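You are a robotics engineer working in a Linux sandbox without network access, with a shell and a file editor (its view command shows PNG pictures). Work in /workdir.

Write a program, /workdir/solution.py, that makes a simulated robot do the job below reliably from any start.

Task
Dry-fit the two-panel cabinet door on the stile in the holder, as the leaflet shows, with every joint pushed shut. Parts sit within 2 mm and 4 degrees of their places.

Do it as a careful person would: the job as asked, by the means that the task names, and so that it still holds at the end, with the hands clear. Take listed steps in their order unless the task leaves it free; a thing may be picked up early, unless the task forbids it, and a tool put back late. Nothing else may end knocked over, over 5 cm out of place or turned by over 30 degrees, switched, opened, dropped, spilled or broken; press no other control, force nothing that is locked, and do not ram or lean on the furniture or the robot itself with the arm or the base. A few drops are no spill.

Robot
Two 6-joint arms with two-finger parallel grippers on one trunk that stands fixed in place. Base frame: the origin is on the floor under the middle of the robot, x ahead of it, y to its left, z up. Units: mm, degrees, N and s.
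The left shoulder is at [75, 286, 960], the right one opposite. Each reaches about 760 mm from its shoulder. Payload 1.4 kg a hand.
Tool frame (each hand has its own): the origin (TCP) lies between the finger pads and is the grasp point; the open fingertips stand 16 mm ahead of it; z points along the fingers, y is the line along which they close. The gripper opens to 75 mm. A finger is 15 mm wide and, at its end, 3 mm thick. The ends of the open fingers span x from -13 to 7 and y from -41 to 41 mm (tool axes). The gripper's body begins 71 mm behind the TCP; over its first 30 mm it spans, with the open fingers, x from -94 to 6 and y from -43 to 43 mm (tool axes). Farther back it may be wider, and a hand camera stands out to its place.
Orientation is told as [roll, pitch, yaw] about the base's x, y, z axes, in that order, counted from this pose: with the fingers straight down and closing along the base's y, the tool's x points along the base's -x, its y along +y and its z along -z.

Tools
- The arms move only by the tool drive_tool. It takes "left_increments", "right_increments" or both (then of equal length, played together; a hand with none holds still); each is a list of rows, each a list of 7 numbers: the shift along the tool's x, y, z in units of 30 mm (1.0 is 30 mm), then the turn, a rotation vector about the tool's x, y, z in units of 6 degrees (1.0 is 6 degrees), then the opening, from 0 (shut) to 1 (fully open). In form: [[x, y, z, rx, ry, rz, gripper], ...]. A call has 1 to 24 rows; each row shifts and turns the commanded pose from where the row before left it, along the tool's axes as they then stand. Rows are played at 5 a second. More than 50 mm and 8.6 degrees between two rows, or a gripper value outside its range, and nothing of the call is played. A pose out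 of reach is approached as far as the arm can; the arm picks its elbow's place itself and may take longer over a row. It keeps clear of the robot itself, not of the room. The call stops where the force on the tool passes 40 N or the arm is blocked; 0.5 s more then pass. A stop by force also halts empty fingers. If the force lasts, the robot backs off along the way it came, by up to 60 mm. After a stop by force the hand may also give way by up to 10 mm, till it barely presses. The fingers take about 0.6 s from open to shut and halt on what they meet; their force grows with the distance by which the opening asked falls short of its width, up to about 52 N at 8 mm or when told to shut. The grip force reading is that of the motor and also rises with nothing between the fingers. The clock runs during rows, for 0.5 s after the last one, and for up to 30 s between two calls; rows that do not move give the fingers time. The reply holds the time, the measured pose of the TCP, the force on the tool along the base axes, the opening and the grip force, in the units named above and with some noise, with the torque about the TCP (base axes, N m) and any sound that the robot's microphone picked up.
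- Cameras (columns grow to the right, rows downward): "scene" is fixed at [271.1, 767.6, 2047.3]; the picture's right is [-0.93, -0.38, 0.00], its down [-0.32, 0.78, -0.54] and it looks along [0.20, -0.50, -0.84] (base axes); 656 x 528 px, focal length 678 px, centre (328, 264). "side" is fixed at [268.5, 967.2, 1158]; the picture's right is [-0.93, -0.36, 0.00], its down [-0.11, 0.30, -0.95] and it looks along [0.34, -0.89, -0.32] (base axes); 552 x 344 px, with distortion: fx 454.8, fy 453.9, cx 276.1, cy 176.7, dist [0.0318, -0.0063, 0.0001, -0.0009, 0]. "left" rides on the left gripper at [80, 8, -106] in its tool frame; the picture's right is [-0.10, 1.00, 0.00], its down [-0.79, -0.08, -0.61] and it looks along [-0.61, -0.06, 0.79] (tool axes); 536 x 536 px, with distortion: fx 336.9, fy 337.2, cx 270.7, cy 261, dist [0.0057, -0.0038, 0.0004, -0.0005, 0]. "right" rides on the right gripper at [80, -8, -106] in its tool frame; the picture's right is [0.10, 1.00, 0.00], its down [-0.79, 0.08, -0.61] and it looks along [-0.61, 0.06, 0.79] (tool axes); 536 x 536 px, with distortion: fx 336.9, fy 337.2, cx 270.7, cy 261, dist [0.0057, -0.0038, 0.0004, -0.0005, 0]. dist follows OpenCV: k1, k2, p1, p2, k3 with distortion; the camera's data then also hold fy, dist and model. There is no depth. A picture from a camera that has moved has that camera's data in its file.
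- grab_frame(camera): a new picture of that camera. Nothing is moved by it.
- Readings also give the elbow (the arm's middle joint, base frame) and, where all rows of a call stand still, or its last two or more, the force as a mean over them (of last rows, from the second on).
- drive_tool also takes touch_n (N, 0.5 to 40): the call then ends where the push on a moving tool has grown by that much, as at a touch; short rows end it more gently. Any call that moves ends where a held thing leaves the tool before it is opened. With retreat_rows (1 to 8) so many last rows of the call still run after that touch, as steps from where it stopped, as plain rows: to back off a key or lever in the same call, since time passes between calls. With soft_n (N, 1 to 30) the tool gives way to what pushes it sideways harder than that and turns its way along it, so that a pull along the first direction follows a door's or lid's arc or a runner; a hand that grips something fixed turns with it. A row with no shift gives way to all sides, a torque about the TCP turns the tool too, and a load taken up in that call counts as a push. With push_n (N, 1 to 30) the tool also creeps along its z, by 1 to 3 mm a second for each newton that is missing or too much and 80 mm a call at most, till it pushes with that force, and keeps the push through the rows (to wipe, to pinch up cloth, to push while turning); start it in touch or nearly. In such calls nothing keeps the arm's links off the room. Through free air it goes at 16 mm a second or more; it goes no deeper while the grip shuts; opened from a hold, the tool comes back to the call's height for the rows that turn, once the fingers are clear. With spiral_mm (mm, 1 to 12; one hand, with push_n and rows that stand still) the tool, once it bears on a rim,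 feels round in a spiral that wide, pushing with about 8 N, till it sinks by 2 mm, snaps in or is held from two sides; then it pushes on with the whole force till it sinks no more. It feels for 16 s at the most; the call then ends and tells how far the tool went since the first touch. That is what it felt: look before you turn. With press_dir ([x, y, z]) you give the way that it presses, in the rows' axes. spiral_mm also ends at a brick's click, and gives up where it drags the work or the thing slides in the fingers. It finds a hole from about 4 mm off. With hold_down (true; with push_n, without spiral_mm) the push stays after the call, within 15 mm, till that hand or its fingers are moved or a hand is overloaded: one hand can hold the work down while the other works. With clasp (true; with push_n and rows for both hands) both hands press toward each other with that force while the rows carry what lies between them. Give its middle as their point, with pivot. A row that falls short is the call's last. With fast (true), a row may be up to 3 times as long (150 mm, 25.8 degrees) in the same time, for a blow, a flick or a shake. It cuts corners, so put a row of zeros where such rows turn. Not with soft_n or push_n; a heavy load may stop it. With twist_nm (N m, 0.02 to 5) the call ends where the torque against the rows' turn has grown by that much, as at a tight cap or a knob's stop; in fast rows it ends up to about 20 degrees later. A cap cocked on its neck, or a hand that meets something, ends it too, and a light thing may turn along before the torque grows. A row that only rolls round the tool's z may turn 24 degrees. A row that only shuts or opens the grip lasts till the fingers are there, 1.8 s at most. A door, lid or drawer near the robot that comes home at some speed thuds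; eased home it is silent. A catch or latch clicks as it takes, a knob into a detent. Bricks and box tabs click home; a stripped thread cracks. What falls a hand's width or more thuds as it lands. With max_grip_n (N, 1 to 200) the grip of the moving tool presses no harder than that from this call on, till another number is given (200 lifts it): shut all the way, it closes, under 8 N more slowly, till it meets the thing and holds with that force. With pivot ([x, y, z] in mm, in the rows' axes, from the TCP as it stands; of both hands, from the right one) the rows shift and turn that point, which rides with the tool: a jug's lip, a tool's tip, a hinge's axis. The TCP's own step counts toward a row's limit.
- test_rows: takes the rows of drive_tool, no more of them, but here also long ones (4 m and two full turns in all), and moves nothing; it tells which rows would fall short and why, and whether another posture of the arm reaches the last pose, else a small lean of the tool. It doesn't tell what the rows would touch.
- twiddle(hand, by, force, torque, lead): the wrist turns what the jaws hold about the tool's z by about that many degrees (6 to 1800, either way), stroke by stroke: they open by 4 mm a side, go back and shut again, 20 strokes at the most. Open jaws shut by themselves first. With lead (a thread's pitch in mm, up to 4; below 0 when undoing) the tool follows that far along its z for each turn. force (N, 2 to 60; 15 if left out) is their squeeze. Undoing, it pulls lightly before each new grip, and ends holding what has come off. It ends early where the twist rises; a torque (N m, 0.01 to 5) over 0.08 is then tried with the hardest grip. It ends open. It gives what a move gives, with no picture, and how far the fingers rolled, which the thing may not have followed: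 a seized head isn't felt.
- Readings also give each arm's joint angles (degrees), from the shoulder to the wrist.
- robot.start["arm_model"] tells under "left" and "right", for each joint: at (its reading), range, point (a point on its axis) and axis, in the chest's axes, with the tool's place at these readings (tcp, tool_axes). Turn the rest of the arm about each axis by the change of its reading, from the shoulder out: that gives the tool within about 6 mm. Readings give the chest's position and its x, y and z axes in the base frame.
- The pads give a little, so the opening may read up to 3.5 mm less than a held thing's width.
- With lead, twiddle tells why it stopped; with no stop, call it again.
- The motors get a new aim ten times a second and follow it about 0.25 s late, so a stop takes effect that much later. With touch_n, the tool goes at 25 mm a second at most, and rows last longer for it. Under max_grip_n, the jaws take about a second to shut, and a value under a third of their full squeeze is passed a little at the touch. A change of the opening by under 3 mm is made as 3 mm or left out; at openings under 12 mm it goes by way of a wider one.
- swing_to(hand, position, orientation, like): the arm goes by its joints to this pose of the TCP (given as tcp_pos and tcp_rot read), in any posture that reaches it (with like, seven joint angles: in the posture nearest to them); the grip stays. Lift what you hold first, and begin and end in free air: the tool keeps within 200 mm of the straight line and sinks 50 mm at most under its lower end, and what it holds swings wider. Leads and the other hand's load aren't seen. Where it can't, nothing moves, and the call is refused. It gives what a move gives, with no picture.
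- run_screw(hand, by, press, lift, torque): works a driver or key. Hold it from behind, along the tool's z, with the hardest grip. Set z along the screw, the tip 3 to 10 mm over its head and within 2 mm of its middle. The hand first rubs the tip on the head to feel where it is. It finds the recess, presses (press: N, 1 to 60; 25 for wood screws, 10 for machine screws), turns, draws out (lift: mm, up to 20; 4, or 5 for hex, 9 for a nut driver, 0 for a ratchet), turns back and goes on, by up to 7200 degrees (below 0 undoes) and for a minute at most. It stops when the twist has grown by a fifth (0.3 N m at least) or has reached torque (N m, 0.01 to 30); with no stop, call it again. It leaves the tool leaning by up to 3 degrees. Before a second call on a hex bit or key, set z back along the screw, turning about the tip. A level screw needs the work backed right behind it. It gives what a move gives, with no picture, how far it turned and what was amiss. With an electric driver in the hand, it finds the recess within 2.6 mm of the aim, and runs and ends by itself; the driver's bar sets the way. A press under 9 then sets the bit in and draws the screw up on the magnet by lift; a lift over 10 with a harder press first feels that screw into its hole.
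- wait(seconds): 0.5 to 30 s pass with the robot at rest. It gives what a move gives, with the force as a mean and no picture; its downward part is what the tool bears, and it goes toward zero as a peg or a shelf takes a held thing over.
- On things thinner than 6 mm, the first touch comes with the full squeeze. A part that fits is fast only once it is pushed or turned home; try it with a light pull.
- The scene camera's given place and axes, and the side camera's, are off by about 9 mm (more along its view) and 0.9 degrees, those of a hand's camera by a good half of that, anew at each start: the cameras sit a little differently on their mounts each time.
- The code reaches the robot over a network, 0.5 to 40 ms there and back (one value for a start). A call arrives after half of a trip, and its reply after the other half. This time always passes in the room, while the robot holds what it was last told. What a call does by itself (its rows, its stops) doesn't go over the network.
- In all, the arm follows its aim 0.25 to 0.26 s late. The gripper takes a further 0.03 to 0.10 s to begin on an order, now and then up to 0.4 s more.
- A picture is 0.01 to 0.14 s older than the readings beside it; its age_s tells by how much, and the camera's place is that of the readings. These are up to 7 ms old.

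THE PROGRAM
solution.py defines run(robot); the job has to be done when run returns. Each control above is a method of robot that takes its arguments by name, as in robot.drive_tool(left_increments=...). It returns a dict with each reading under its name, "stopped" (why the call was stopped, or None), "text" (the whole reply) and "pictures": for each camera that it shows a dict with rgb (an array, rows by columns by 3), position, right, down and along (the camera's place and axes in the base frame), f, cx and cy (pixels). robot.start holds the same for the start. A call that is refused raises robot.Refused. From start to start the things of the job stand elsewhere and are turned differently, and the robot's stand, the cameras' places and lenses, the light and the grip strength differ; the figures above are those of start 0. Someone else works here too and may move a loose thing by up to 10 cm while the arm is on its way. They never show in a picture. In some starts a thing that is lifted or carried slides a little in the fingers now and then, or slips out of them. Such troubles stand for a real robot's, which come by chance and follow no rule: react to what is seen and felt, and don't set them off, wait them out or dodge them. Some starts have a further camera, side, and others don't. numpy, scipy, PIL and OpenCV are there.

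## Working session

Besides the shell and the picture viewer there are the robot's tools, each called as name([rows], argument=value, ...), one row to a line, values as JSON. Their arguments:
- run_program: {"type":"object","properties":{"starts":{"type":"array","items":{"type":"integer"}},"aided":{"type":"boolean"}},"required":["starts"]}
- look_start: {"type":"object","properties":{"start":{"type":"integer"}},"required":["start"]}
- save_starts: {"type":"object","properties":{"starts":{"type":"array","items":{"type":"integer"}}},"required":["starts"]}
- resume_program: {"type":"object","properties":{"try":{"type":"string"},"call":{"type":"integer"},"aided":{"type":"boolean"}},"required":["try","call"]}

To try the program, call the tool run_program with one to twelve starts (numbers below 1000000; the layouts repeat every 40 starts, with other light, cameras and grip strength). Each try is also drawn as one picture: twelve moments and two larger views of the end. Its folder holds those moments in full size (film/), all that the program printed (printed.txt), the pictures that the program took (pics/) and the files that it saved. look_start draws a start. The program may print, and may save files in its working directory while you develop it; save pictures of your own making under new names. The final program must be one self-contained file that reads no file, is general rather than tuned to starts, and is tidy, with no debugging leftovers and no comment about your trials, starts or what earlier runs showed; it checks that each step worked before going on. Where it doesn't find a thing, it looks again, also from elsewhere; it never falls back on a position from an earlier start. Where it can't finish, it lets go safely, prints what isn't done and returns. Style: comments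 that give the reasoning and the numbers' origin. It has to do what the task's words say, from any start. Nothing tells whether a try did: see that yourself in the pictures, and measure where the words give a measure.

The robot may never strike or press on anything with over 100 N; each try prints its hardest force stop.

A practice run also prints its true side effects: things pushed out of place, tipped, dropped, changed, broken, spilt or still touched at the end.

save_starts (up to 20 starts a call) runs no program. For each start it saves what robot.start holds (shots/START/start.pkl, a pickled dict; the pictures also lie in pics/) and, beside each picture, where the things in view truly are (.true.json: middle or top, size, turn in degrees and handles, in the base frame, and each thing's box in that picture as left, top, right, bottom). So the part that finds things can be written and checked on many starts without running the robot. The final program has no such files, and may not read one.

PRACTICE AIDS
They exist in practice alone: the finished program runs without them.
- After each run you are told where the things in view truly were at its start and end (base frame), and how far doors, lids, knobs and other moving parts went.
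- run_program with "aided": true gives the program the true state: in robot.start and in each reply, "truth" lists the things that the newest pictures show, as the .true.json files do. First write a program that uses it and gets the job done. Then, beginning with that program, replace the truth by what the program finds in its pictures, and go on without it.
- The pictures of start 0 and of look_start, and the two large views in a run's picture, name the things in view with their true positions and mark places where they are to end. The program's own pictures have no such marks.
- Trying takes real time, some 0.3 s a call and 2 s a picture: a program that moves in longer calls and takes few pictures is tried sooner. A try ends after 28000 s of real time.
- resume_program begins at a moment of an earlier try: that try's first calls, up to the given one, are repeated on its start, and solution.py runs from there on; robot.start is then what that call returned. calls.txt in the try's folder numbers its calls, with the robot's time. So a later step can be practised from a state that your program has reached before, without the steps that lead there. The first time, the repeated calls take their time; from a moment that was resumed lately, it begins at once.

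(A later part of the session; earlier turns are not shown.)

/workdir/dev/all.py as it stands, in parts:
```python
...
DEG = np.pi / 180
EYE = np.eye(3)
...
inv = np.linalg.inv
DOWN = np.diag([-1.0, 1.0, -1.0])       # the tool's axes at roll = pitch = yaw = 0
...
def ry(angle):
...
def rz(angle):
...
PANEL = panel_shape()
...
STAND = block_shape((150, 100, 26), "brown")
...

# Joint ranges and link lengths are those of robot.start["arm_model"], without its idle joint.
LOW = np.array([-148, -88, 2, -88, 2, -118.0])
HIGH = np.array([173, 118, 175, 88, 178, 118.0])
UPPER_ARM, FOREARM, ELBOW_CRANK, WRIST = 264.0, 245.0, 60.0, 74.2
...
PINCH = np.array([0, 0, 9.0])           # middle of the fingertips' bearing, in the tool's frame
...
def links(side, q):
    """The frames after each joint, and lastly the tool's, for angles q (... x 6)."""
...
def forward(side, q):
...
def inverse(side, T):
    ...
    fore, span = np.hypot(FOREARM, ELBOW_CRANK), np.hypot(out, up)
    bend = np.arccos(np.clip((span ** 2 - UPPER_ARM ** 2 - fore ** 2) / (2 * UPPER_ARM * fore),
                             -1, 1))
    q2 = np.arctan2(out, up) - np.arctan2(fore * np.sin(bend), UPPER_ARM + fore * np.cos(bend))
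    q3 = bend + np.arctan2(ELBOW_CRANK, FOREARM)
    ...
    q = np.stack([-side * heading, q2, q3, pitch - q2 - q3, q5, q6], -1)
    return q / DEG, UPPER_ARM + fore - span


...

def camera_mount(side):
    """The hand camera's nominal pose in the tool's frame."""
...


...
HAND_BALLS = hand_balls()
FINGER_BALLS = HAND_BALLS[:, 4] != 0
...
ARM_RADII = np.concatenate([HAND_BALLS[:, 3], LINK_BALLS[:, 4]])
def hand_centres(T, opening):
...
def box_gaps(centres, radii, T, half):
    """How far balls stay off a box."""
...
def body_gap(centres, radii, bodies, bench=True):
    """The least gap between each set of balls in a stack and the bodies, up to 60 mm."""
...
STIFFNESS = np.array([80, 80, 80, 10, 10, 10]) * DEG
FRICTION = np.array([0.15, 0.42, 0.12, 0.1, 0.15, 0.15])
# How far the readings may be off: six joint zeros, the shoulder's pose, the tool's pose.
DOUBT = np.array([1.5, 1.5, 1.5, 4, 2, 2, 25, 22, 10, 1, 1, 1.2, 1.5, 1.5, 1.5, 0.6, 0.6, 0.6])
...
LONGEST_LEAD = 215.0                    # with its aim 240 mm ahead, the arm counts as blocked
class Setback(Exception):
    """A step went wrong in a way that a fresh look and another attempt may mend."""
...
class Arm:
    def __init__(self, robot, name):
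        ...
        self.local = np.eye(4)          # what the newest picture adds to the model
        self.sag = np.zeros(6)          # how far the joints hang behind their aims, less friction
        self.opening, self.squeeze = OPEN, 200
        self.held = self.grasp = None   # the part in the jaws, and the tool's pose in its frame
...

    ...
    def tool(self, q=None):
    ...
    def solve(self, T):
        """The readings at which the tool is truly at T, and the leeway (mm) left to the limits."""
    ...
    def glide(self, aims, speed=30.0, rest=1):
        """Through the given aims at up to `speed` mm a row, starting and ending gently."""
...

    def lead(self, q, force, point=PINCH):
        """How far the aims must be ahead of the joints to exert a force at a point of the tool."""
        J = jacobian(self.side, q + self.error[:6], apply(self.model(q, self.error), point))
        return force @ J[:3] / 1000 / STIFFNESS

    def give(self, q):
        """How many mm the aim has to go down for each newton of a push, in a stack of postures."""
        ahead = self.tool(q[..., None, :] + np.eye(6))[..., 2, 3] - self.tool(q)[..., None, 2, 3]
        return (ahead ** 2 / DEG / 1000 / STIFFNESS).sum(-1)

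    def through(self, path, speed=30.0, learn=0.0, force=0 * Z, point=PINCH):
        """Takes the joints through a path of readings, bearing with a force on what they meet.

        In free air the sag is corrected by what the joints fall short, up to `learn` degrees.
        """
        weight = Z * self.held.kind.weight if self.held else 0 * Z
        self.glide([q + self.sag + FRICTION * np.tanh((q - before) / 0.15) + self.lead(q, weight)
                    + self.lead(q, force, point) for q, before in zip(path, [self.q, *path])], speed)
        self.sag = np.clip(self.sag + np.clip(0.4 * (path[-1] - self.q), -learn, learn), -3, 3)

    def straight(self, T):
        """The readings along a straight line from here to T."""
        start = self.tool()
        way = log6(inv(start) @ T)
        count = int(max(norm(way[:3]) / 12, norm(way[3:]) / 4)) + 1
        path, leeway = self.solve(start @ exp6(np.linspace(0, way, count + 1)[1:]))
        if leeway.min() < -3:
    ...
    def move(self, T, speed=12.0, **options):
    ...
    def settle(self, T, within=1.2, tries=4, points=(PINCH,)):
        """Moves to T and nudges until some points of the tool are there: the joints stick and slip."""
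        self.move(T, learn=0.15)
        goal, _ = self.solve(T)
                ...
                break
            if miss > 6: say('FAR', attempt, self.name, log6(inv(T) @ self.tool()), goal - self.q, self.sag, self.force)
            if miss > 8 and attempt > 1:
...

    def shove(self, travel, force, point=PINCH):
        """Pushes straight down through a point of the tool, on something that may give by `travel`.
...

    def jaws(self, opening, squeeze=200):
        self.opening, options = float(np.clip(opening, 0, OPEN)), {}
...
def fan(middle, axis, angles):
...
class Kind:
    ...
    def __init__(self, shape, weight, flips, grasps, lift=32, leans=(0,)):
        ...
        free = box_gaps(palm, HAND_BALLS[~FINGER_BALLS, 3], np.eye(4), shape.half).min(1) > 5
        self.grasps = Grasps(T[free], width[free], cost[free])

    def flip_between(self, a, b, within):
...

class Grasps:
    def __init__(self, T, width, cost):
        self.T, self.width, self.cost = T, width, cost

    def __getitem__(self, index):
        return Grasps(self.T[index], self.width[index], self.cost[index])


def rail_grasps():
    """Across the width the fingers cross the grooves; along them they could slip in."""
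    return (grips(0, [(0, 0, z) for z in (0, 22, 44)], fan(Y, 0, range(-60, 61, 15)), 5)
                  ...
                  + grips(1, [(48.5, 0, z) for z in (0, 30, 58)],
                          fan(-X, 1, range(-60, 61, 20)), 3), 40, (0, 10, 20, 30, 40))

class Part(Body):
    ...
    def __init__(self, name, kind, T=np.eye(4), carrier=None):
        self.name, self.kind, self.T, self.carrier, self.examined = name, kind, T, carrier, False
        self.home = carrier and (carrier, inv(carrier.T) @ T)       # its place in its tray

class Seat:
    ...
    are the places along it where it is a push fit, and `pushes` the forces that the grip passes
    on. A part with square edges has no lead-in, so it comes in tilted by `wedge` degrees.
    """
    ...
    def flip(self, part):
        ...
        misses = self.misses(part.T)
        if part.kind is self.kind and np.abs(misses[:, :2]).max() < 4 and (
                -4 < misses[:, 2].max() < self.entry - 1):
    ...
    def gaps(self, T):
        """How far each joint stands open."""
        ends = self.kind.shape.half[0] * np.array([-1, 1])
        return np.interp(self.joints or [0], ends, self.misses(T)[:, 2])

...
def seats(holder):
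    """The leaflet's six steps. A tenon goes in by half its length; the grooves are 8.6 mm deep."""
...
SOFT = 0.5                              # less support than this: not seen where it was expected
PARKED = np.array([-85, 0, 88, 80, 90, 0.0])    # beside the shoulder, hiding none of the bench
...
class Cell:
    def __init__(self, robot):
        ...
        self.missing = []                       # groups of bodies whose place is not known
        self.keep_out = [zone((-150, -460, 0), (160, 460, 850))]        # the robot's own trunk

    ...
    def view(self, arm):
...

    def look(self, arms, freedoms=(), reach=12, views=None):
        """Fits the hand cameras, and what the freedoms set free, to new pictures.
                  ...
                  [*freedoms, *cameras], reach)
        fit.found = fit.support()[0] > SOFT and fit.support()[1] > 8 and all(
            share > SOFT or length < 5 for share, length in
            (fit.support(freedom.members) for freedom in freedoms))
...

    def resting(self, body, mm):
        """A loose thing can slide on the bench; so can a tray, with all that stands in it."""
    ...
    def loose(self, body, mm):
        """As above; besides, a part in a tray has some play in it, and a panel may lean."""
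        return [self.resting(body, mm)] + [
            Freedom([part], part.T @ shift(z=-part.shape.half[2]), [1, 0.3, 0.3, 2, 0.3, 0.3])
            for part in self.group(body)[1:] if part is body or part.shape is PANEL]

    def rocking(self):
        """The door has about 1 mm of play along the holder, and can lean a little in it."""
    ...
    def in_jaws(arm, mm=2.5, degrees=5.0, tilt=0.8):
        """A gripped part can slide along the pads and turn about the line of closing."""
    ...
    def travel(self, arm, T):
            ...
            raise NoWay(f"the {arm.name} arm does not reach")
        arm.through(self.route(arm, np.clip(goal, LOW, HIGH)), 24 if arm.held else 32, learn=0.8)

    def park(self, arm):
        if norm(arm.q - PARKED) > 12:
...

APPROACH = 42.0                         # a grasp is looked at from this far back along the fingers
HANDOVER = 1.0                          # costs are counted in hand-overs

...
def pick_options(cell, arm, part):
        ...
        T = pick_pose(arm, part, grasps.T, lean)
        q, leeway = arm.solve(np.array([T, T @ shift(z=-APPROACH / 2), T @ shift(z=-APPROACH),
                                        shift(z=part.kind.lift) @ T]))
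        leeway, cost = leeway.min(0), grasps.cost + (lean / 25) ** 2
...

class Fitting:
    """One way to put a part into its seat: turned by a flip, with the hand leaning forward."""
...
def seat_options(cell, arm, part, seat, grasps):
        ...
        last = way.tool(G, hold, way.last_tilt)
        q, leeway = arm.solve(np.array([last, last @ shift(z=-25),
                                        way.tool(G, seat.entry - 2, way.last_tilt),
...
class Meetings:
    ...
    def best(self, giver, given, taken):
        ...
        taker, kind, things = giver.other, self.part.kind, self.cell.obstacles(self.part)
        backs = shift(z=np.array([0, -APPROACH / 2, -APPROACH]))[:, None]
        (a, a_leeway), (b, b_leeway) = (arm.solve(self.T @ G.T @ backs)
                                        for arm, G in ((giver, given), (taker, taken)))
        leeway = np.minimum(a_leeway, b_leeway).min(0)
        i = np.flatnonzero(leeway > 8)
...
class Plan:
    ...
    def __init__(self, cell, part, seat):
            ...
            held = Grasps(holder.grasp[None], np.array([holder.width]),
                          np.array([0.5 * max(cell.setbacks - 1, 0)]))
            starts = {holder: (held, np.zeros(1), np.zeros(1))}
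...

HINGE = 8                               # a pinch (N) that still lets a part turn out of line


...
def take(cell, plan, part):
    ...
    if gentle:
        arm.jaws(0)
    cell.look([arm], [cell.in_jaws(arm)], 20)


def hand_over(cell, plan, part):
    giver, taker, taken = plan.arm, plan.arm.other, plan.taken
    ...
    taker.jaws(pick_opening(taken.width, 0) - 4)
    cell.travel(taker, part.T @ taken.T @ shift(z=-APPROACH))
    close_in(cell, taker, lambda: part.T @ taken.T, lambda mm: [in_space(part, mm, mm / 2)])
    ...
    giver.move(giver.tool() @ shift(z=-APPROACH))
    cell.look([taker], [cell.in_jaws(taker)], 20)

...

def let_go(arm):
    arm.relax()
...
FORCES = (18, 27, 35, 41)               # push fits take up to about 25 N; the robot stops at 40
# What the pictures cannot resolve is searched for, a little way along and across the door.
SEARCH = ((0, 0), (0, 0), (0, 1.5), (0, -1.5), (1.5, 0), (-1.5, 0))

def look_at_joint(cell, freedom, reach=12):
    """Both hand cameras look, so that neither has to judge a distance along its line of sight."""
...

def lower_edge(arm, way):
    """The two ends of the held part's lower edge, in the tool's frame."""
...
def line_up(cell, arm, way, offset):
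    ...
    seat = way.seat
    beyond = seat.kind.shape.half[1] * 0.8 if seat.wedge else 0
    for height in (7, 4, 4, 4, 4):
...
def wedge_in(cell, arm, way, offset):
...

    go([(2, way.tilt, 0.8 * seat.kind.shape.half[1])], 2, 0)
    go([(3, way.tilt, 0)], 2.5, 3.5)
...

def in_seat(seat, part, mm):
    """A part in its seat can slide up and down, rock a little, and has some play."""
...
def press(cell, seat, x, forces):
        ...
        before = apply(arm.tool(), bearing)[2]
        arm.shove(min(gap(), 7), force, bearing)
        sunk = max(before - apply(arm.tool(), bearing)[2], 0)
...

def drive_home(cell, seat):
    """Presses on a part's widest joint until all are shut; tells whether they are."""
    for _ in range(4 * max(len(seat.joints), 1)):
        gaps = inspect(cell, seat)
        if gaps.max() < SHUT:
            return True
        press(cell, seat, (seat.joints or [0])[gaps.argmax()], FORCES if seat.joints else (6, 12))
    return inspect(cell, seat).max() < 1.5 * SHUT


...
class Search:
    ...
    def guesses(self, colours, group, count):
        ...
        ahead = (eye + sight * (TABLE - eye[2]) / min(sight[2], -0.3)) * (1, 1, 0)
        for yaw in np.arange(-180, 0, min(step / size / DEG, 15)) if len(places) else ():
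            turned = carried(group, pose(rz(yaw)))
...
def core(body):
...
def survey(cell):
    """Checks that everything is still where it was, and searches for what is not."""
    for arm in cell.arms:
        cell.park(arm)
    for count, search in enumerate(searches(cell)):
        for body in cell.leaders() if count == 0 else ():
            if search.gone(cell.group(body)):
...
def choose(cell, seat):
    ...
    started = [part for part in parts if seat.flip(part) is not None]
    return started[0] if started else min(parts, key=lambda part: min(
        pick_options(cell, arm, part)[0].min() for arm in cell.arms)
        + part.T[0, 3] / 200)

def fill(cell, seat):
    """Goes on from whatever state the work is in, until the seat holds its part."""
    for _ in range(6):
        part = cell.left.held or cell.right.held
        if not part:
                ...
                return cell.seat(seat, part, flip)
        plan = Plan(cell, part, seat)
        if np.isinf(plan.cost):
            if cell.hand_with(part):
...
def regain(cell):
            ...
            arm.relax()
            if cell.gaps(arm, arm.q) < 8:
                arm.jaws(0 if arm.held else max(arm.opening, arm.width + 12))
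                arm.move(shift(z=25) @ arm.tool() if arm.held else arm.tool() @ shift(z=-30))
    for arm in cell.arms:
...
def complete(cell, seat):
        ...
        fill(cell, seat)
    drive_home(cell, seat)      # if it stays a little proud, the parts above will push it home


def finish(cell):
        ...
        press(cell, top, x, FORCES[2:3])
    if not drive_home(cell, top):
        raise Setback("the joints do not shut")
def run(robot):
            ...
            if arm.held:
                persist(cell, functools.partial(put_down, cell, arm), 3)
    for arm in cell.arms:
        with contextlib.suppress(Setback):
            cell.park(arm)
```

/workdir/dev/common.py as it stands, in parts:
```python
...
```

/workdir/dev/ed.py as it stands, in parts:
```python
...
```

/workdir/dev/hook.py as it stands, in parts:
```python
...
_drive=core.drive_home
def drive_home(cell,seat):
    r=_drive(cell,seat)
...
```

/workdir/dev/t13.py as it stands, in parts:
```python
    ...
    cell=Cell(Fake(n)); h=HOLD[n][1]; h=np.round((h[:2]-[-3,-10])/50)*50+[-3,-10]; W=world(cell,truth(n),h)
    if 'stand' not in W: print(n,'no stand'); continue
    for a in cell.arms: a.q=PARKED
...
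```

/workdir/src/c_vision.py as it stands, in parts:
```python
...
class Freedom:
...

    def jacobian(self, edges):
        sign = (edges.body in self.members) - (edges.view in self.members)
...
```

```bash
cd /workdir; cp -r src /tmp/src_bak1; PYTHONPATH=dev python3 - <<'E'
from ed import *
# ---- hand
sub('d','''    bend = np.arccos(np.clip((span ** 2 - UPPER_ARM ** 2 - fore ** 2) / (2 * UPPER_ARM * fore),
                             -1, 1))
''','''    # The elbow keeps a bend of 9 degrees: a straight arm can no longer be steered along itself.
    bend = np.arccos(np.clip((span ** 2 - UPPER_ARM ** 2 - fore ** 2) / (2 * UPPER_ARM * fore),
                             -1, np.cos(9 * DEG)))
''')
sub('d','return q / DEG, UPPER_ARM + fore - span','return q / DEG, UPPER_ARM + fore - 2 - span')
sub('d','LOW = np.array([-148, -88, 2,','LOW = np.array([-148, -88, 16,')
sub('d','''without its idle joint.
''','''without its idle joint;
# the elbow is not taken past straight.
''')
cut('d','def jacobian','def camera_mount','''def torques(side, q, points, force):
    """What each joint bears (N m) when the arm exerts a force at a point, or at each of several."""
    frames = links(side, q)
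    ways = (-side * Z, Y, Y, Y, -side * X, -side * Z)
    axes = np.array([f[:3, :3] @ way for f, way in zip(frames, ways)])
    levers = points[..., None, :] - np.array([f[:3, 3] for f in frames[:6]])
    return (np.cross(axes, levers) * force[..., None, :]).sum(-1) / 1000


''')
# ---- arm
sub('e','''# How far the readings may be off''','''# Weights that the motors do not allow for may hang at these points: the link, then x, y and z.
BURDENS = np.array([(1, 0, 0, 200), (2, -60, 0, 200), (3, 0, 0, 74), (6, 0, 0, 0), (6, -90, 0, -100),
                    (6, 50, 40, -100), (6, 50, -40, -100)])
# How far the readings may be off''')
sub('e','''        self.sag = np.zeros(6)          # how far the joints hang behind their aims, less friction
''','''        # Why the joints lag: the burdens (N), each joint's friction and the rest (degrees).
        self.causes = np.concatenate([np.zeros(7), FRICTION, np.zeros(6)])
        self.cause_doubt = np.diag(np.concatenate([np.full(7, 1.5), FRICTION / 2, np.full(6, 0.15)]) ** 2)
''')
cut('e','    def lead(self','    def give','''    def lead(self, q, force, point=PINCH):
        """How far the aims must be ahead of the joints to exert a force at a point of the tool."""
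        q = q + self.error[:6]
        return torques(self.side, q, apply(forward(self.side, q), point), force) / STIFFNESS

    def lags(self, q, travel):
        """What each cause adds to the joints' lag, when they have just travelled to q."""
        frames = np.array(links(self.side, q))[BURDENS[:, 0]]
        points = apply(frames, BURDENS[:, None, 1:])[:, 0]
        sags = torques(self.side, q, points, Z) * (np.arange(6) <= BURDENS[:, :1]) / STIFFNESS
        return np.hstack([sags.T, np.diag(np.tanh(travel / 0.15)), np.eye(6)])

    def aim_for(self, q, travel=np.zeros(6)):
        """The aims at which the joints come to rest at q, in free air."""
        load = self.lead(q, Z * self.held.kind.weight, inv(self.grasp)[:3, 3]) if self.held else 0
        return q + self.lags(q, travel) @ self.causes + load

    def learn_lag(self, q, travel):
        """A Kalman step on what the joints have fallen short of q; wild misses count little."""
        H, miss = self.lags(q, travel), q - self.q
        P = self.cause_doubt + np.diag([0] * 13 + [0.03 ** 2] * 6)
        S = H @ P @ H.T + np.diag((0.7 * FRICTION) ** 2)
        gain = P @ H.T @ np.linalg.inv(S) / (1 + miss @ np.linalg.solve(S, miss) / 40)
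        self.causes, self.cause_doubt = self.causes + gain @ miss, P - gain @ H @ P

''')
cut('e','    def through','    def straight','''    def through(self, path, speed=30.0, free=False, force=0 * Z, point=PINCH):
        """Takes the joints through a path of readings, bearing with a force on what they meet.

        If the path ends in `free` air, it teaches how the joints lag.
        """
        travels = np.diff([self.q, *path], axis=0)
        self.glide([self.aim_for(q, travel) + self.lead(q, force, point)
                    for q, travel in zip(path, travels)], speed)
        if free:
            log_lag(self, path[-1], travels[-1])
            self.learn_lag(path[-1], travels[-1])

''')
sub('e','self.move(T, learn=0.15)','self.move(T, free=True)')
sub('e','goal - self.q, self.sag, self.force','goal - self.q, self.force')
cut('e','    def shove','    def jaws','''    def shove(self, travel, force, point=PINCH, aside=0 * Z):
        """Pushes down through a point of the tool, on something that may give by `travel`.

        The push swings round the vertical, as the joints' friction would else cant the part.
        """
        q, _ = self.solve(shift(z=-np.linspace(0, min(travel, 14), 24)) @ self.tool())
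        give = self.give(q[-1])
        force = min(force, LONGEST_LEAD / give)
        ramp = int(force * give / 40) + 1
        down = np.interp(range(24), (-1, ramp, 22 - ramp, 22), (0, force, force, 2))
        swing = np.interp(range(24), (ramp - 1, 20 - ramp, 22 - ramp), (0, 1, 0))[:, None]
        forces = swing * ((2 + force / 12) * rz(65 * np.arange(24))[..., 0] + aside) - np.outer(down, Z)
        with contextlib.suppress(Setback):
            self.play(q + self.aim_for(q[-1]) - q[-1] + self.lead(q[-1], forces, point))
        self.relax(-Z, point)

    def relax(self, force=0 * Z, point=PINCH):
        self.glide([self.aim_for(self.q) + self.lead(self.q, force, point)])

''')
sub('g','24 if arm.held else 32, learn=0.8)','24 if arm.held else 32, free=True)')
# ---- grasps know their way out
sub('f','''        self.grasps = Grasps(T[free], width[free], cost[free])
''','''        self.grasps = Grasps(T[free], width[free], cost[free], self.way_out(T[free]))

    def way_out(self, grasps):
        """How far a hand has to draw back from a grasp till even shut fingers are 12 mm clear."""
        steps = np.arange(24, 130, 6)
        fingers = hand_centres(grasps[..., None, :, :] @ shift(z=-steps), 0)[..., FINGER_BALLS, :]
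        gaps = box_gaps(fingers, HAND_BALLS[FINGER_BALLS, 3], np.eye(4), self.shape.half).min(-1)
        return steps[(gaps > 12).argmax(-1)]
''')
cut('f','class Grasps','def rail_grasps','''class Grasps:
    def __init__(self, T, width, cost, back):
        self.T, self.width, self.cost, self.back = T, width, cost, back
        self.approach = np.maximum(back, 42)    # from this far back the part is looked at

    def __getitem__(self, index):
        return Grasps(self.T[index], self.width[index], self.cost[index], self.back[index])


''')
sub('f','''fan(-X, 1, range(-60, 61, 20)), 3), 40, (0, 10, 20, 30, 40))''','''fan(-X, 1, range(-60, 61, 20)), 3), 40)''')
sub('f','''        self.home = carrier and''','''        self.jammed = False             # in its seat, so that it has to come out again
        self.home = carrier and''')
sub('f','''        if part.kind is self.kind and np.abs(misses[:, :2]).max() < 4 and (''','''        if part.kind is self.kind and not part.jammed and np.abs(misses[:, :2]).max() < 4 and (''')
sub('f','A part with square edges has no lead-in, so it comes in tilted by `wedge` degrees.','A part for a long, narrow slot comes in tilted by `wedge` degrees, one edge first.')
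sub('h','''APPROACH = 42.0                         # a grasp is looked at from this far back along the fingers
''','')
sub('h','''        q, leeway = arm.solve(np.array([T, T @ shift(z=-APPROACH / 2), T @ shift(z=-APPROACH),
                                        shift(z=part.kind.lift) @ T]))''','''        q, leeway = arm.solve(np.array([T, T @ shift(z=-grasps.approach / 2),
                                        T @ shift(z=-grasps.approach), shift(z=part.kind.lift) @ T]))''')
sub('h','last, last @ shift(z=-25),','last, last @ shift(z=-grasps.back[i]),')
sub('h','''        backs = shift(z=np.array([0, -APPROACH / 2, -APPROACH]))[:, None]
        (a, a_leeway), (b, b_leeway) = (arm.solve(self.T @ G.T @ backs)
                                        for arm, G in ((giver, given), (taker, taken)))''','''        (a, a_leeway), (b, b_leeway) = (
            arm.solve(self.T @ G.T @ shift(z=np.linspace(0, -G.approach, 3))[:, None])
            for arm, G in ((giver, given), (taker, taken)))''')
sub('h','''np.array([0.5 * max(cell.setbacks - 1, 0)]))''','''np.array([0.5 * max(cell.setbacks - 1, 0)]), part.kind.way_out(holder.grasp[None]))''')
# ---- cell: looking
sub('g','def look(self, arms, freedoms=(), reach=12, views=None):','def look(self, arms, freedoms=(), reach=12, views=None, least=SOFT):')
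sub('g','''fit.support()[0] > SOFT and fit.support()[1] > 8 and all(
            share > SOFT or''','''fit.support()[0] > least and fit.support()[1] > 8 and all(
            share > least or''')
sub('g','''    def resting(self''','''    def locate(self, arms, freedoms, reach=12, least=SOFT):
        """A look that has to succeed; the first freedom is widened until it does."""
        views = [self.view(arm) for arm in arms]
        for share in (SOFT, SOFT, least):
            if self.look(arms, freedoms, reach, views, share).found:
                return
            freedoms[0].spread, reach = 1.8 * freedoms[0].spread, 1.6 * reach
        raise Setback(f"the {freedoms[0].members[0].name} is not where it should be")

    def resting(self''')
sub('g','''        """As above; besides, a part in a tray has some play in it, and a panel may lean."""
        return [self.resting(body, mm)] + [
            Freedom([part], part.T @ shift(z=-part.shape.half[2]), [1, 0.3, 0.3, 2, 0.3, 0.3])
''','''        """As above; besides, a part in a tray has 1.5 mm of play, and leans by up to 6 degrees."""
        return [self.resting(body, mm)] + [
            Freedom([part], part.T @ shift(z=8 - part.shape.half[2]),
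                    [1, 0.4, 0.3, min(mm / 2, 4), 0.3, 0.3])
''')
sub('g','''    def park(self''','''    def shut(self, arm):
        """Shuts an empty hand, where nothing can get between its fingers."""
        if self.gaps(arm, arm.q, 0) < 4:
            self.park(arm)
        arm.jaws(0)
        if arm.width > 4:
            arm.jaws(arm.width + 16)
            raise Setback(f"something is between the {arm.name} fingers")

    def park(self''')
# ---- skills
cut('i','HINGE = 8','def hand_over','''def clamp(arm, part, width):
    """Shuts the jaws and, if they close on the part, notes how it must now lie between them."""
    before = part.T
    arm.jaws(0)
    if not -4.5 < arm.width - width < 2.5:
        raise Setback(f"the jaws did not close on the {part.name}")
    grasp = inv(before) @ arm.tool()
    closing = grasp[:3, 1]
    axis = EYE[np.abs(closing).argmax()] * np.sign(closing[np.abs(closing).argmax()])
    grasp = tipped(grasp, unit(np.cross(closing, axis)), angle_between(closing, axis))
    grasp[:3, 3] -= axis * (axis @ grasp[:3, 3])
    arm.other.held, part.carrier, part.examined, part.jammed = None, None, False, False
    arm.held, arm.grasp, arm.gripped = part, grasp, width


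def close_in(cell, arm, goal, approach, freedoms):
    """Brings the fingers to a goal in two stages, each after a look."""
    for stop, mm, reach in ((approach - 21, 8, 30), (0, 2, 10)):
        cell.locate([arm], freedoms(mm), reach, 0.38)       # things in the trays show faintly
        off = log6(inv(goal()) @ arm.tool())[:3]
        if norm(off[:2]) > 3:
            arm.move(goal() @ shift(z=off[2]))
        arm.settle(goal() @ shift(z=-stop))


def take(cell, plan, part):
    arm, grasp = plan.arm, plan.grasp

    def goal():
        return pick_pose(arm, part, grasp.T, plan.lean)

    cell.park(arm.other)
    arm.jaws(pick_opening(grasp.width, plan.lean))
    cell.travel(arm, goal() @ shift(z=-grasp.approach))
    cell.group(part)[0].examined = False        # until the close look has borne it out
    close_in(cell, arm, goal, grasp.approach, lambda mm: cell.loose(part, mm))
    cell.group(part)[0].examined = True
    lifted = shift(z=part.kind.lift) @ goal()
    clamp(arm, part, grasp.width)
    say('clamped', arm.width, log6(inv(grasp.T) @ arm.grasp))
    arm.move(lifted)
    cell.look([arm], [cell.in_jaws(arm)], 20)


''')
cut('i','    cell.travel(taker, part.T @ taken.T','    cell.look([taker]','''    cell.travel(taker, part.T @ taken.T @ shift(z=-taken.approach))
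    close_in(cell, taker, lambda: part.T @ taken.T, taken.approach,
             lambda mm: [in_space(part, mm, mm / 2)])
    clamp(taker, part, taken.width)
    draw_back(giver, part)
''')
cut('i','def let_go',None,'''def draw_back(arm, part):
    arm.jaws(arm.width + 15)
    arm.move(arm.tool() @ shift(z=-part.kind.way_out(arm.grasp) - 3))


def let_go(arm):
    arm.relax()
    part, arm.held = arm.held, None
    draw_back(arm, part)


# ---------------------------------------------------------------------------
# Sliding the stand round where no hand gets in line with its panels, and back again
# ---------------------------------------------------------------------------

GRIP_RADIUS = 75.0      # of the stand's friction on the bench: 50 if spread evenly, 90 at the corners
SHORT = 14.0            # the fingers start this far from what they are to push


class Stroke:
    """A push with the shut fingers at a spot of the stand, along `way`; both are in its frame.

    The stand then turns about a fixed pivot, and the hand turns with it. `bearing` is the point
    of the tool that pushes, and R are the turns of the tool that would do, relative to the stand.
    """

    def __init__(self, stand, spot, way, bearing, R):
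        self.stand, self.way, self.bearing = stand, way, bearing
        self.lever = np.cross(spot, way)[2]
        self.pivot = np.cross(Z, way) * GRIP_RADIUS ** 2 / self.lever
        self.hands = pose(R, spot - R @ bearing)

    def place(self, angle):
        return self.stand.T @ about(self.pivot, rz(angle * np.sign(self.lever)))

    def choose_hand(self, cell, angle):
        """The cost of pushing this far, with the arm and the pose that are best for it."""
        group = cell.group(self.stand)
        others, places = cell.obstacles(*group), [self.place(a) for a in np.linspace(0, angle, 5)]
        rim = np.column_stack(grid(np.linspace(-65, 65, 6), np.linspace(-40, 40, 4), [0]))
        room = body_gap(apply(np.array(places), rim), np.full(len(rim), 12), others, bench=False)
        if room[1:].min() < min(room[0], 6):
            return np.inf, None, None
        start = self.stand.T @ shift(*-SHORT * self.way) @ self.hands
        poses = np.array([start @ shift(z=-40), start, *(T @ self.hands for T in places[1:]),
                          places[-1] @ self.hands @ shift(z=-40)])
        options = []
        for arm in cell.arms:
            q, leeway = arm.solve(poses)
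            i = np.flatnonzero(leeway.min(0) > 4)
            balls, cost = arm.balls(q[:, i], 0), np.full(len(self.hands), np.inf)
            cost[i] = cramp(np.minimum(body_gap(balls, ARM_RADII, others).min(0) - 4,
                                       body_gap(balls[:2], ARM_RADII, group).min(0)), leeway.min(0)[i])
            options.append((cost.min(), arm, self.hands[cost.argmin()]))
        return min(options, key=lambda option: option[0])

    def play(self, cell, arm, hand, angle):
        stand, short = self.stand, shift(*-SHORT * self.way) @ hand
        cell.park(arm.other)
        cell.shut(arm)
        cell.travel(arm, stand.T @ short @ shift(z=-40))
        stand.examined = False
        close_in(cell, arm, lambda: stand.T @ short, 40, lambda mm: cell.loose(stand, mm))
        places = np.array([self.place(a) for a in np.linspace(0, angle, 8)])
        group, motion = cell.group(stand), places[-1] @ inv(stand.T)
        # It takes about 2 N to slide the stand.
        arm.through(list(arm.solve(places @ hand)[0]), 6, point=self.bearing,
                    force=2 * places[4, :3, :3] @ self.way)
        for body in group:
            body.T = motion @ body.T
        say('stroke', angle, log6(stand.T), log6(inv(stand.T @ hand) @ arm.tool()))
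        clear = shift(*-6 * stand.T[:3, :3] @ self.way) @ arm.tool()
        arm.move(clear)
        arm.move(clear @ shift(z=-40))


def pointing(headings, dips, rolls):
    """Turns of the tool with the fingers pointing one way and dipping, the jaws level at roll 0."""
    heading, dip, roll = grid(headings, dips, rolls)
    return rz(heading) @ ry(dip - 90) @ DOWN @ rz(roll)


def hooks(cell, stand):
    """The fingers reach in behind a panel's upright edge, low down, and draw it along."""
    for panel in cell.group(stand)[1:]:
        for end, face, slant, up in itertools.product((-1, 1), (-1, 1), (20, 35, 50, 62), (35, 55)):
            fingers = rz(-end * face * slant) @ (-end * X)
            yield Stroke(stand, apply(inv(stand.T) @ panel.T, (60 * end, 0, up - 65)),
                         np.cross(Z, fingers) * end * face, np.array([0, 0, -3.0]),
                         pointing([np.arctan2(fingers[1], fingers[0]) / DEG], range(0, 46, 15), (0, 180)))


def pokes(stand):
    """The fingertips push on one of the stand's sides, near a corner."""
    for axis, side, end, slant in itertools.product((0, 1), (-1, 1), (-0.7, -0.35, 0.35, 0.7), (-20, 0, 20)):
        way = rz(slant) @ EYE[axis] * -side
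        yield Stroke(stand, STAND.half * (side * EYE[axis] + end * EYE[1 - axis]), way,
                     np.array([0, 0, 14.0]), pointing(np.arctan2(way[1], way[0]) / DEG + np.arange(-60, 61, 20),
                                                      (25, 40, 55, 70), (-90, 0, 90, 180)))


def slide_stand(cell, stand, strokes, angles, fault, enough):
    """Plays the stroke that leaves the least fault in the stand's place, if that is an improvement."""
    best, choice = fault(stand.T) - 0.1, None
    for angle in angles:
        for stroke in strokes:
            cost, arm, hand = stroke.choose_hand(cell, angle)
            if np.isfinite(cost) and (total := cost / 3 + fault(stroke.place(angle))) < best:
                best, choice = total, (stroke, arm, hand, angle)
        if best < enough:
            break
    if not choice:
        raise Setback("the stand cannot be slid round")
    say('slide', '%.2f' % best, choice[1].name, choice[3], choice[0].way, choice[0].pivot, log6(choice[2]))
    choice[0].play(cell, *choice[1:])


def bring_round(cell, stand):
    group = cell.group(stand)

    def fault(T):
        """What it would cost to take the panels out one after the other."""
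        before, motion, total = [body.T for body in group], T @ inv(stand.T), 0
        for body in group:
            body.T = motion @ body.T
        for panel in group[1:]:
            total += min(1.5, *(pick_options(cell, arm, panel)[0].min() for arm in cell.arms))
        for body, T in zip(group, before):
            body.T = T
        return total

    cell.displaced.setdefault(stand, stand.T)
    slide_stand(cell, stand, list(hooks(cell, stand)), (15, 24, 35, 45, 55, 65), fault, 0.4)


def put_back(cell):
    """Pushes the stand back to well within the 50 mm and 30 degrees that it may be out of place."""
    for stand, home in cell.displaced.items():
        def fault(T):
            way = log6(inv(home) @ T)
            return np.hypot(norm(way[:2]) / 50, abs((way[5] + 90) % 180 - 90) / 30)

        for _ in range(6):
            survey(cell)
            say('put back', '%.2f' % fault(stand.T), log6(inv(home) @ stand.T))
            if fault(stand.T) < 0.7:
                break
            slide_stand(cell, stand, list(pokes(stand)), (5, 10, 16, 23, 31, 40, 50), fault, 0)
    cell.displaced = {}
''')
sub('g','''        self.keep_out = [''','''        self.displaced = {}                     # where things stood that have to be put back
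        self.keep_out = [''')
# ---- fitting
cut('j','def look_at_joint','def lower_edge','''def look_at_joint(cell, freedom):
    """Both hand cameras look, so that neither has to judge a distance along its line of sight."""
    standing = cell.door and cell.door[0] not in freedom.members
    cell.locate(cell.arms, [freedom] + ([cell.rocking()] if standing else []))


''')
sub('j','''# What the pictures''','''HINGE = 8                               # a pinch (N) that still lets a part turn out of line
# What the pictures''')
sub('j','beyond = seat.kind.shape.half[1] * 0.8 if seat.wedge else 0','beyond = seat.kind.shape.half[1] * 0.65 if seat.wedge else 0')
cut('j','    go([(2, way.tilt, 0.8','def in_seat','''    go([(2, way.tilt, 0.65 * seat.kind.shape.half[1])], 1, 0)
    go([(3, way.tilt, 0)], 2, 3)
    if way.tilt > way.lean:
        go([(4, tilt, 0) for tilt in np.linspace(way.tilt, way.lean, 4)], 1, 1.5)
    if way.lean > way.last_tilt:
        arm.jaws(0, HINGE)
        go([(5, tilt, 0) for tilt in np.linspace(way.lean, 0, 6)], 1.5, 0)
        arm.grasp = inv(shift(z=seat.entry) @ seat.T @ way.flip) @ way.tool(grasp, seat.entry, 0)
    if not way.last_tilt:
        go([(7, 0, 0), (10, 0, 0)], 0, 0)
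    look_at_joint(cell, cell.in_jaws(arm, 3, 3, tilt=3))
    misses = seat.misses(part.T)
    say('wedged', misses.ravel(), log6(inv(seat.T @ way.flip) @ part.T))
    if misses[:, 2].max() > seat.entry - (0.5 if way.last_tilt else 3) or np.abs(misses[:, :2]).max() > 4:
        return False
    if not way.last_tilt:
        # Now that it is guided, it is centred along the door and lowered with no more force.
        grasp = arm.grasp if way.lean == 0 else grasp
        offset = (arm.tool() - way.tool(grasp, 0, 0))[:3, 3] * X - seat.T[:3, 0] * misses[:, 0].mean() * bool(way.lean)
        go([(depth, 0, 0) for depth in np.linspace(10, seat.entry - way.hold, 8)], 0, 0)
    return True


def coaxing(seat, part):
    """The sideways force that frees a loose fit: toward its lower end, and against its tilt."""
    ends, up = seat.misses(part.T)[:, 2], part.T[:3, 2] * np.sign(part.T[2, 2])
    force = seat.T[:3, 0] * np.clip((ends[0] - ends[1]) / 2, -4, 4) - X * np.clip(40 * up[0], -3, 3)
    return 0 * Z if seat.joints else force


def push_home(cell, arm, way):
    """Pushes a gripped part down to where it is to be let go, unless it slides in the jaws."""
    seat, part, grasp = way.seat, arm.held, arm.grasp
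    for count, force in enumerate(seat.pushes or (4, 4, 5)):
        gap = seat.misses(part.T)[:, 2].max() - way.hold
        if gap < SHUT + count / 2 or norm(log6(inv(grasp) @ arm.grasp)[:3]) > 3.5:
            break
        arm.shove(gap, force, aside=coaxing(seat, part))
        say('push', force, seat.misses(part.T).ravel(), arm.force, 'give %.1f' % arm.give(arm.q))
        look_at_joint(cell, cell.in_jaws(arm, 3))
        say('   seen', seat.misses(part.T).ravel(), log6(inv(grasp) @ arm.grasp))
    # A rail can swivel on its tenon by some degrees; it is left square, for the panels' sake.
    askew = log6(inv(seat.T @ way.flip) @ part.T)[5] * part.T[2, 2]
    if abs(askew) > 1.2 and part.name == "rail":
        arm.move(about(part.T[:3, 3], rz(-askew)) @ arm.tool(), speed=3)
        say('square', askew, log6(inv(seat.T @ way.flip) @ part.T))


''')
sub('j','''    arm.jaws(0)
    cell.attend(arm, [shift(z=14)''','''    cell.shut(arm)
    cell.attend(arm, [shift(z=14)''')
sub('j','arm.shove(min(gap(), 7), force, bearing)','arm.shove(min(gap(), 7), force, bearing, coaxing(seat, part))')
cut('j','def drive_home',None,'''def drive_home(cell, seat):
    """Presses on a part's widest joint until all are shut; tells the widest gap that is left."""
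    for _ in range(3 * max(len(seat.joints), 1)):
        gaps = inspect(cell, seat)
        if gaps.max() < SHUT:
            return gaps.max()
        press(cell, seat, (seat.joints or [0])[gaps.argmax()], FORCES if seat.joints else (6, 10))
    return inspect(cell, seat).max()
''')
sub('f','''        ends = self.kind.shape.half[0] * np.array([-1, 1])
        return np.interp(self.joints or [0], ends, self.misses(T)[:, 2])''','''        ends = self.kind.shape.half[0] * np.array([-1, 1])
        return np.interp(self.joints or [0], ends, self.misses(T)[:, 2])''')
# ---- job
sub('l','''        plan = Plan(cell, part, seat)
''','''        if part.shape is PANEL and part.carrier and pick_cost(cell, part) > 0.9:
            bring_round(cell, part.carrier)
            continue
        plan = Plan(cell, part, seat)
''')
sub('l','''    return started[0] if started else min(parts, key=lambda part: min(
        pick_options(cell, arm, part)[0].min() for arm in cell.arms)
        + part.T[0, 3] / 200)''','''    return min(started or parts, key=lambda part: min(pick_cost(cell, part), 9) + part.T[0, 3] / 200)''')
sub('i','total += min(1.5, *(pick_options(cell, arm, panel)[0].min() for arm in cell.arms))','total += min(pick_cost(cell, panel), 1.5)')
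sub('h','''class Fitting:''','''def pick_cost(cell, part):
    return min(pick_options(cell, arm, part)[0].min() for arm in cell.arms)


class Fitting:''')
sub('l','for _ in range(6):\n        part = cell.left','for _ in range(8):\n        part = cell.left')
sub('l','''            if cell.gaps(arm, arm.q) < 8:
                arm.jaws(0 if arm.held else max(arm.opening, arm.width + 12))
                arm.move(shift(z=25) @ arm.tool() if arm.held else arm.tool() @ shift(z=-30))''','''            if cell.gaps(arm, arm.q) < 8 and (arm.held or arm.width > 2):
                arm.jaws(0 if arm.held else max(arm.opening, arm.width + 12))
            for _ in range(4):
                if cell.gaps(arm, arm.q) < 8:
                    arm.move(shift(z=25) @ arm.tool() if arm.held else arm.tool() @ shift(z=-25))''')
sub('l','''    drive_home(cell, seat)      # if it stays a little proud, the parts above will push it home
''','''    # What stays just a little proud is pushed home by the parts above.
    if drive_home(cell, seat) > 4 and not seat.joints:
        cell.door.remove(seat.part)
        seat.part.jammed = True
        raise Setback(f"the {seat.name} is jammed")
''')
sub('l','if not drive_home(cell, top):','if drive_home(cell, top) > 1.5 * SHUT:')
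sub('l','''    for arm in cell.arms:
        with contextlib.suppress(Setback):
            cell.park(arm)
''' ,'''    for arm in cell.arms:
        with contextlib.suppress(Setback):
            cell.park(arm)
''')
sub('l','''                persist(cell, functools.partial(put_down, cell, arm), 3)
''','''                persist(cell, functools.partial(put_down, cell, arm), 3)
    try:
        persist(cell, functools.partial(put_back, cell), 4)
    except Setback:
        print("not done: the panels' stand is not back in its place")
''')
sub('k','''        for yaw in np.arange(-180, 0, min(''','''        lopsided = norm(sum(body.T[:2, 3] for body in group)) > 12      # a tray that is partly empty
        for yaw in np.arange(-180, 180 * lopsided, min(''')
E
cat >> dev/hook.py <<'E'
LAG=open('lag.txt','w')
def log_lag(arm,q,travel): print(arm.name,N[1],'miss',np.round(q-arm.q,2).tolist(),'lag',np.round(arm.aim-arm.q,2).tolist(),'mm %.1f'%norm((arm.tool(q)-arm.tool())[:3,3]),file=LAG,flush=True)
core.log_lag=log_lag
E
cd dev; cat > t16.py <<'E'
from sim import *
import core as C
C.say=lambda *a:0
for n in map(int,sys.argv[1:]):
    cell=Cell(Fake(n)); h=HOLD[n][1]; h=np.round((h[:2]-[-3,-10])/50)*50+[-3,-10]; W=world(cell,truth(n),h); t0=time.time()
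    if 'stand' not in W: print(n,'no stand'); continue
    for a in cell.arms: a.q=PARKED
    cell.seats=seats(cell.holder)
    cell.bodies=[b for b in cell.bodies if b not in W['rail'] and b is not max(W['stile'],key=lambda p:p.T[0,3])]
    for s in cell.seats[:7]:
        p=Part('x',s.kind,s.T); cell.bodies.append(p); cell.seat(s,p,np.eye(4))
    st=W['stand']; out=[]; home=st.T
    def play(self,cell,arm,hand,angle):
        M=self.place(angle)@inv(st.T)
        for b in cell.group(st): b.T=M@b.T
        w=log6(inv(home)@st.T); out.append('%s%+d(%.0f/%.0f)'%(arm.name[0],angle*np.sign(self.lever),norm(w[:2]),w[5]))
    Stroke.play=play; C.survey=lambda c:0
    try:
        for s in cell.seats[7:9]:
            for _ in range(3):
                p=choose(cell,s)
                if pick_cost(cell,p)>.9: bring_round(cell,st)
            P=Plan(cell,p,s); e=min((seat_options(cell,a,p,s,p.kind.grasps) for a in cell.arms),key=lambda o:o[0].min()); w=P.way or e[1][e[0].argmin()]
            out.append('p%.1f/%.1f%s[%s,%s]'%(pick_cost(cell,p),P.cost,'' if P.way else 'H',w and w.lean,w and w.hold))
            p.T=s.T; p.carrier=None; cell.seat(s,p,np.eye(4))
        put_back(cell)
    except Setback as e: out.append(str(e))
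    print(n,h[0].astype(int),*out,'%.0fs'%(time.time()-t0),flush=True)
E
time python3 t16.py 0 1
```

```text
0 647 the stand cannot be slid round 1s
1 597 the stand cannot be slid round 1s
real	0m3.080s
user	0m3.004s
sys	0m0.126s
```

```bash
cd /workdir/dev; cat > t17.py <<'E'
from sim import *
import core as C
n=int(sys.argv[1])
cell=Cell(Fake(n)); h=HOLD[n][1]; h=np.round((h[:2]-[-3,-10])/50)*50+[-3,-10]; W=world(cell,truth(n),h)
for a in cell.arms: a.q=PARKED
st=W['stand']; print(log6(st.T),[log6(inv(st.T)@p.T) for p in cell.group(st)[1:]])
for s in hooks(cell,st):
    T=st.T@s.hands; l=np.max([a.solve(T)[1] for a in cell.arms],0)
    if l.max()>0:
        q=cell.right.solve(T@shift(0,0,0))[0]
        print(apply(T[0],s.bearing),st.T[:3,:3]@s.way,'%.0f'%s.lever,l.round(),body_gap(cell.right.balls(q,0),ARM_RADII,[]).round(),[round(s.choose_hand(cell,a)[0],1) for a in (15,35,55)])
E
python3 t17.py 1 | head -30; python3 t17.py 0 | head
```

```text
[ 615. -354.  753.    0.    0.  -90.] [array([  0., -28.,  65.,   0.,   0.,   0.]), array([ 0., 28., 65.,  0.,  0.,  0.])]
[ 587. -294.  788.] [-0.9 -0.3  0. ] 66 [  -1. -124.   27.   26.   47.   37.   40.   40.] [-62. -54. -30. -28.   5.  -2.  32.  25.] [np.float64(inf), inf, inf]
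[ 587. -294.  808.] [-0.9 -0.3  0. ] 66 [  -1. -124.   27.   26.   46.   39.   37.   40.] [-42. -34. -10.  -8.  25.  18.  52.  45.] [np.float64(inf), inf, inf]
[ 587. -294.  788.] [-0.8 -0.6  0. ] 65 [  23. -124.   44.  -42.   69.   -7.   78.    4.] [-62. -54. -30. -28.   5.  -2.  32.  25.] [np.float64(inf), inf, inf]
[ 587. -294.  808.] [-0.8 -0.6  0. ] 65 [  27. -124.   44.  -42.   69.   -7.   75.    4.] [-42. -34. -10.  -8.  25.  18.  52.  45.] [np.float64(inf), inf, inf]
[ 587. -294.  788.] [-0.6 -0.8  0. ] 60 [   7. -124.   74.  -82.   92.  -52.  108.  -36.] [-62. -54. -30. -28.   5.  -2.  32.  25.] [np.float64(inf), np.float64(inf), np.float64(inf)]
[ 587. -294.  808.] [-0.6 -0.8  0. ] 60 [  11. -124.   74.  -82.   92.  -52.  106.  -36.] [-42. -34. -10.  -8.  25.  18.  52.  45.] [np.float64(inf), np.float64(inf), np.float64(inf)]
[ 587. -294.  788.] [-0.5 -0.9  0. ] 53 [  -4. -124.   57.  -99.  114.  -78.  125.  -65.] [-62. -54. -30. -28.   5.  -2.  32.  25.] [np.float64(inf), np.float64(inf), np.float64(inf)]
[ 587. -294.  808.] [-0.5 -0.9  0. ] 53 [   1. -124.   63.  -99.  114.  -78.  123.  -65.] [-42. -34. -10.  -8.  25.  18.  52.  45.] [np.float64(inf), np.float64(inf), np.float64(inf)]
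[ 587. -414.  788.] [-0.8  0.6  0. ] -65 [   7. -124.   29.   21.   51.   35.   37.   36.] [-62. -54. -30. -28.   5.  -2.  32.  25.] [np.float64(inf), inf, inf]
[ 587. -414.  808.] [-0.8  0.6  0. ] -65 [   7. -124.   29.   21.   49.   35.   35.   36.] [-42. -34. -10.  -8.  25.  18.  52.  45.] [np.float64(inf), inf, inf]
[ 587. -414.  788.] [-0.6  0.8  0. ] -60 [  24. -124.   51.  -55.   74.  -20.   73.   -7.] [-62. -54. -30. -28.   5.  -2.  32.  25.] [np.float64(inf), inf, inf]
[ 587. -414.  808.] [-0.6  0.8  0. ] -60 [  28. -124.   51.  -55.   74.  -20.   71.   -7.] [-42. -34. -10.  -8.  25.  18.  52.  45.] [np.float64(inf), inf, inf]
[ 587. -414.  788.] [-0.5  0.9  0. ] -53 [  11. -124.   76.  -83.   93.  -54.   97.  -38.] [-62. -54. -30. -28.   5.  -2.  32.  25.] [np.float64(inf), inf, inf]
[ 587. -414.  808.] [-0.5  0.9  0. ] -53 [  15. -124.   76.  -83.   93.  -54.   94.  -38.] [-42. -34. -10.  -8.  25.  18.  52.  45.] [np.float64(inf), inf, inf]
[ 643. -294.  788.] [-0.9 -0.3  0. ] 47 [   2. -124.    5.  -13.   -4.  -12.  -14.  -12.] [-62. -54. -30. -25.   5.  -1.  30.  26.] [inf, inf, inf]
[ 643. -294.  808.] [-0.9 -0.3  0. ] 47 [   2. -124.    5.  -10.   -5.  -11.  -17.  -11.] [-42. -34. -10.  -6.  25.  18.  50.  45.] [inf, inf, inf]
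[ 643. -294.  788.] [-0.8 -0.6  0. ] 33 [  34. -124.   47.  -48.   51.  -13.   23.   -1.] [-62. -54. -30. -28.   5.  -2.  32.  25.] [inf, inf, inf]
[ 643. -294.  808.] [-0.8 -0.6  0. ] 33 [  34. -124.   47.  -48.   51.  -13.   21.   -1.] [-42. -34. -10.  -8.  25.  18.  52.  45.] [inf, inf, inf]
[ 643. -294.  788.] [-0.6 -0.8  0. ] 17 [  30. -124.   77.  -85.   91.  -56.   53.  -40.] [-62. -54. -30. -28.   5.  -2.  32.  25.] [np.float64(inf), np.float64(inf), np.float64(inf)]
[ 643. -294.  808.] [-0.6 -0.8  0. ] 17 [  33. -124.   77.  -85.   91.  -56.   51.  -40.] [-42. -34. -10.  -8.  25.  18.  52.  45.] [np.float64(inf), np.float64(inf), np.float64(inf)]
[ 643. -294.  788.] [-0.5 -0.9  0. ] 3 [  19. -124.   77. -100.  113.  -80.   70.  -67.] [-62. -54. -30. -28.   5.  -2.  32.  25.] [np.float64(inf), np.float64(inf), np.float64(inf)]
[ 643. -294.  808.] [-0.5 -0.9  0. ] 3 [  23. -124.   82. -100.  113.  -80.   68.  -67.] [-42. -34. -10.  -8.  25.  18.  52.  45.] [np.float64(inf), np.float64(inf), np.float64(inf)]
[ 643. -414.  788.] [-0.8  0.6  0. ] -33 [  12. -124.   23.    2.    4.    0.  -13.   -5.] [-62. -54. -30. -28.   5.  -2.  31.  25.] [np.float64(inf), inf, inf]
[ 643. -414.  808.] [-0.8  0.6  0. ] -33 [  12. -124.   23.    2.    3.    2.  -15.   -4.] [-42. -34. -10.  -8.  25.  18.  50.  45.] [np.float64(inf), inf, inf]
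[ 643. -414.  788.] [-0.6  0.8  0. ] -17 [  45. -124.   56.  -63.   54.  -29.   22.  -14.] [-62. -54. -30. -28.   5.  -2.  32.  25.] [inf, inf, inf]
[ 643. -414.  808.] [-0.6  0.8  0. ] -17 [  45. -124.   56.  -63.   54.  -29.   20.  -14.] [-42. -34. -10.  -8.  25.  18.  52.  45.] [inf, inf, inf]
[ 643. -414.  788.] [-0.5  0.9  0. ] -3 [  33. -124.   81.  -87.   83.  -60.   45.  -44.] [-62. -54. -30. -28.   5.  -2.  32.  25.] [inf, inf, inf]
[ 643. -414.  808.] [-0.5  0.9  0. ] -3 [  36. -124.   81.  -87.   83.  -60.   43.  -44.] [-42. -34. -10.  -8.  25.  18.  52.  45.] [inf, inf, inf]
[ 788.  -310.5  753.     0.     0.   -86. ] [array([  0.5, -28.1,  65. ,   0. ,   0. ,   0. ]), array([-0.5, 28.1, 65. ,  0. ,  0. ,  0. ])]
[ 755.8 -253.1  788. ] [-0.6 -0.8  0. ] 60 [  10. -124.    7.  -89.  -20.  -62.  -59.  -46.] [-62. -46. -30. -28.   5.  -2.  28.  26.] [np.float64(inf), np.float64(inf), np.float64(inf)]
[ 755.8 -253.1  808. ] [-0.6 -0.8  0. ] 60 [  15. -124.    9.  -89.  -20.  -62.  -60.  -46.] [-42. -30. -10.  -8.  24.  18.  46.  46.] [np.float64(inf), np.float64(inf), np.float64(inf)]
[ 755.8 -253.1  788. ] [-0.4 -0.9  0. ] 53 [  33. -124.   28. -103.    1.  -84.  -43.  -72.] [-62. -54. -30. -28.   5.  -2.  29.  25.] [np.float64(inf), np.float64(inf), np.float64(inf)]
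[ 755.8 -253.1  808. ] [-0.4 -0.9  0. ] 53 [  38. -124.   30. -103.    1.  -84.  -44.  -72.] [-42. -34. -10.  -8.  25.  18.  48.  45.] [np.float64(inf), np.float64(inf), np.float64(inf)]
[ 764.2 -372.9  788. ] [-0.5  0.8  0. ] -53 [   4. -124.    0.  -92.  -26.  -66.  -66.  -51.] [-62. -44. -30. -27.   5.  -2.  28.  26.] [np.float64(inf), np.float64(inf), inf]
[ 764.2 -372.9  808. ] [-0.5  0.8  0. ] -53 [   9. -124.    2.  -92.  -27.  -66.  -68.  -51.] [-42. -28. -10.  -8.  24.  18.  45.  46.] [np.float64(inf), np.float64(inf), inf]
```

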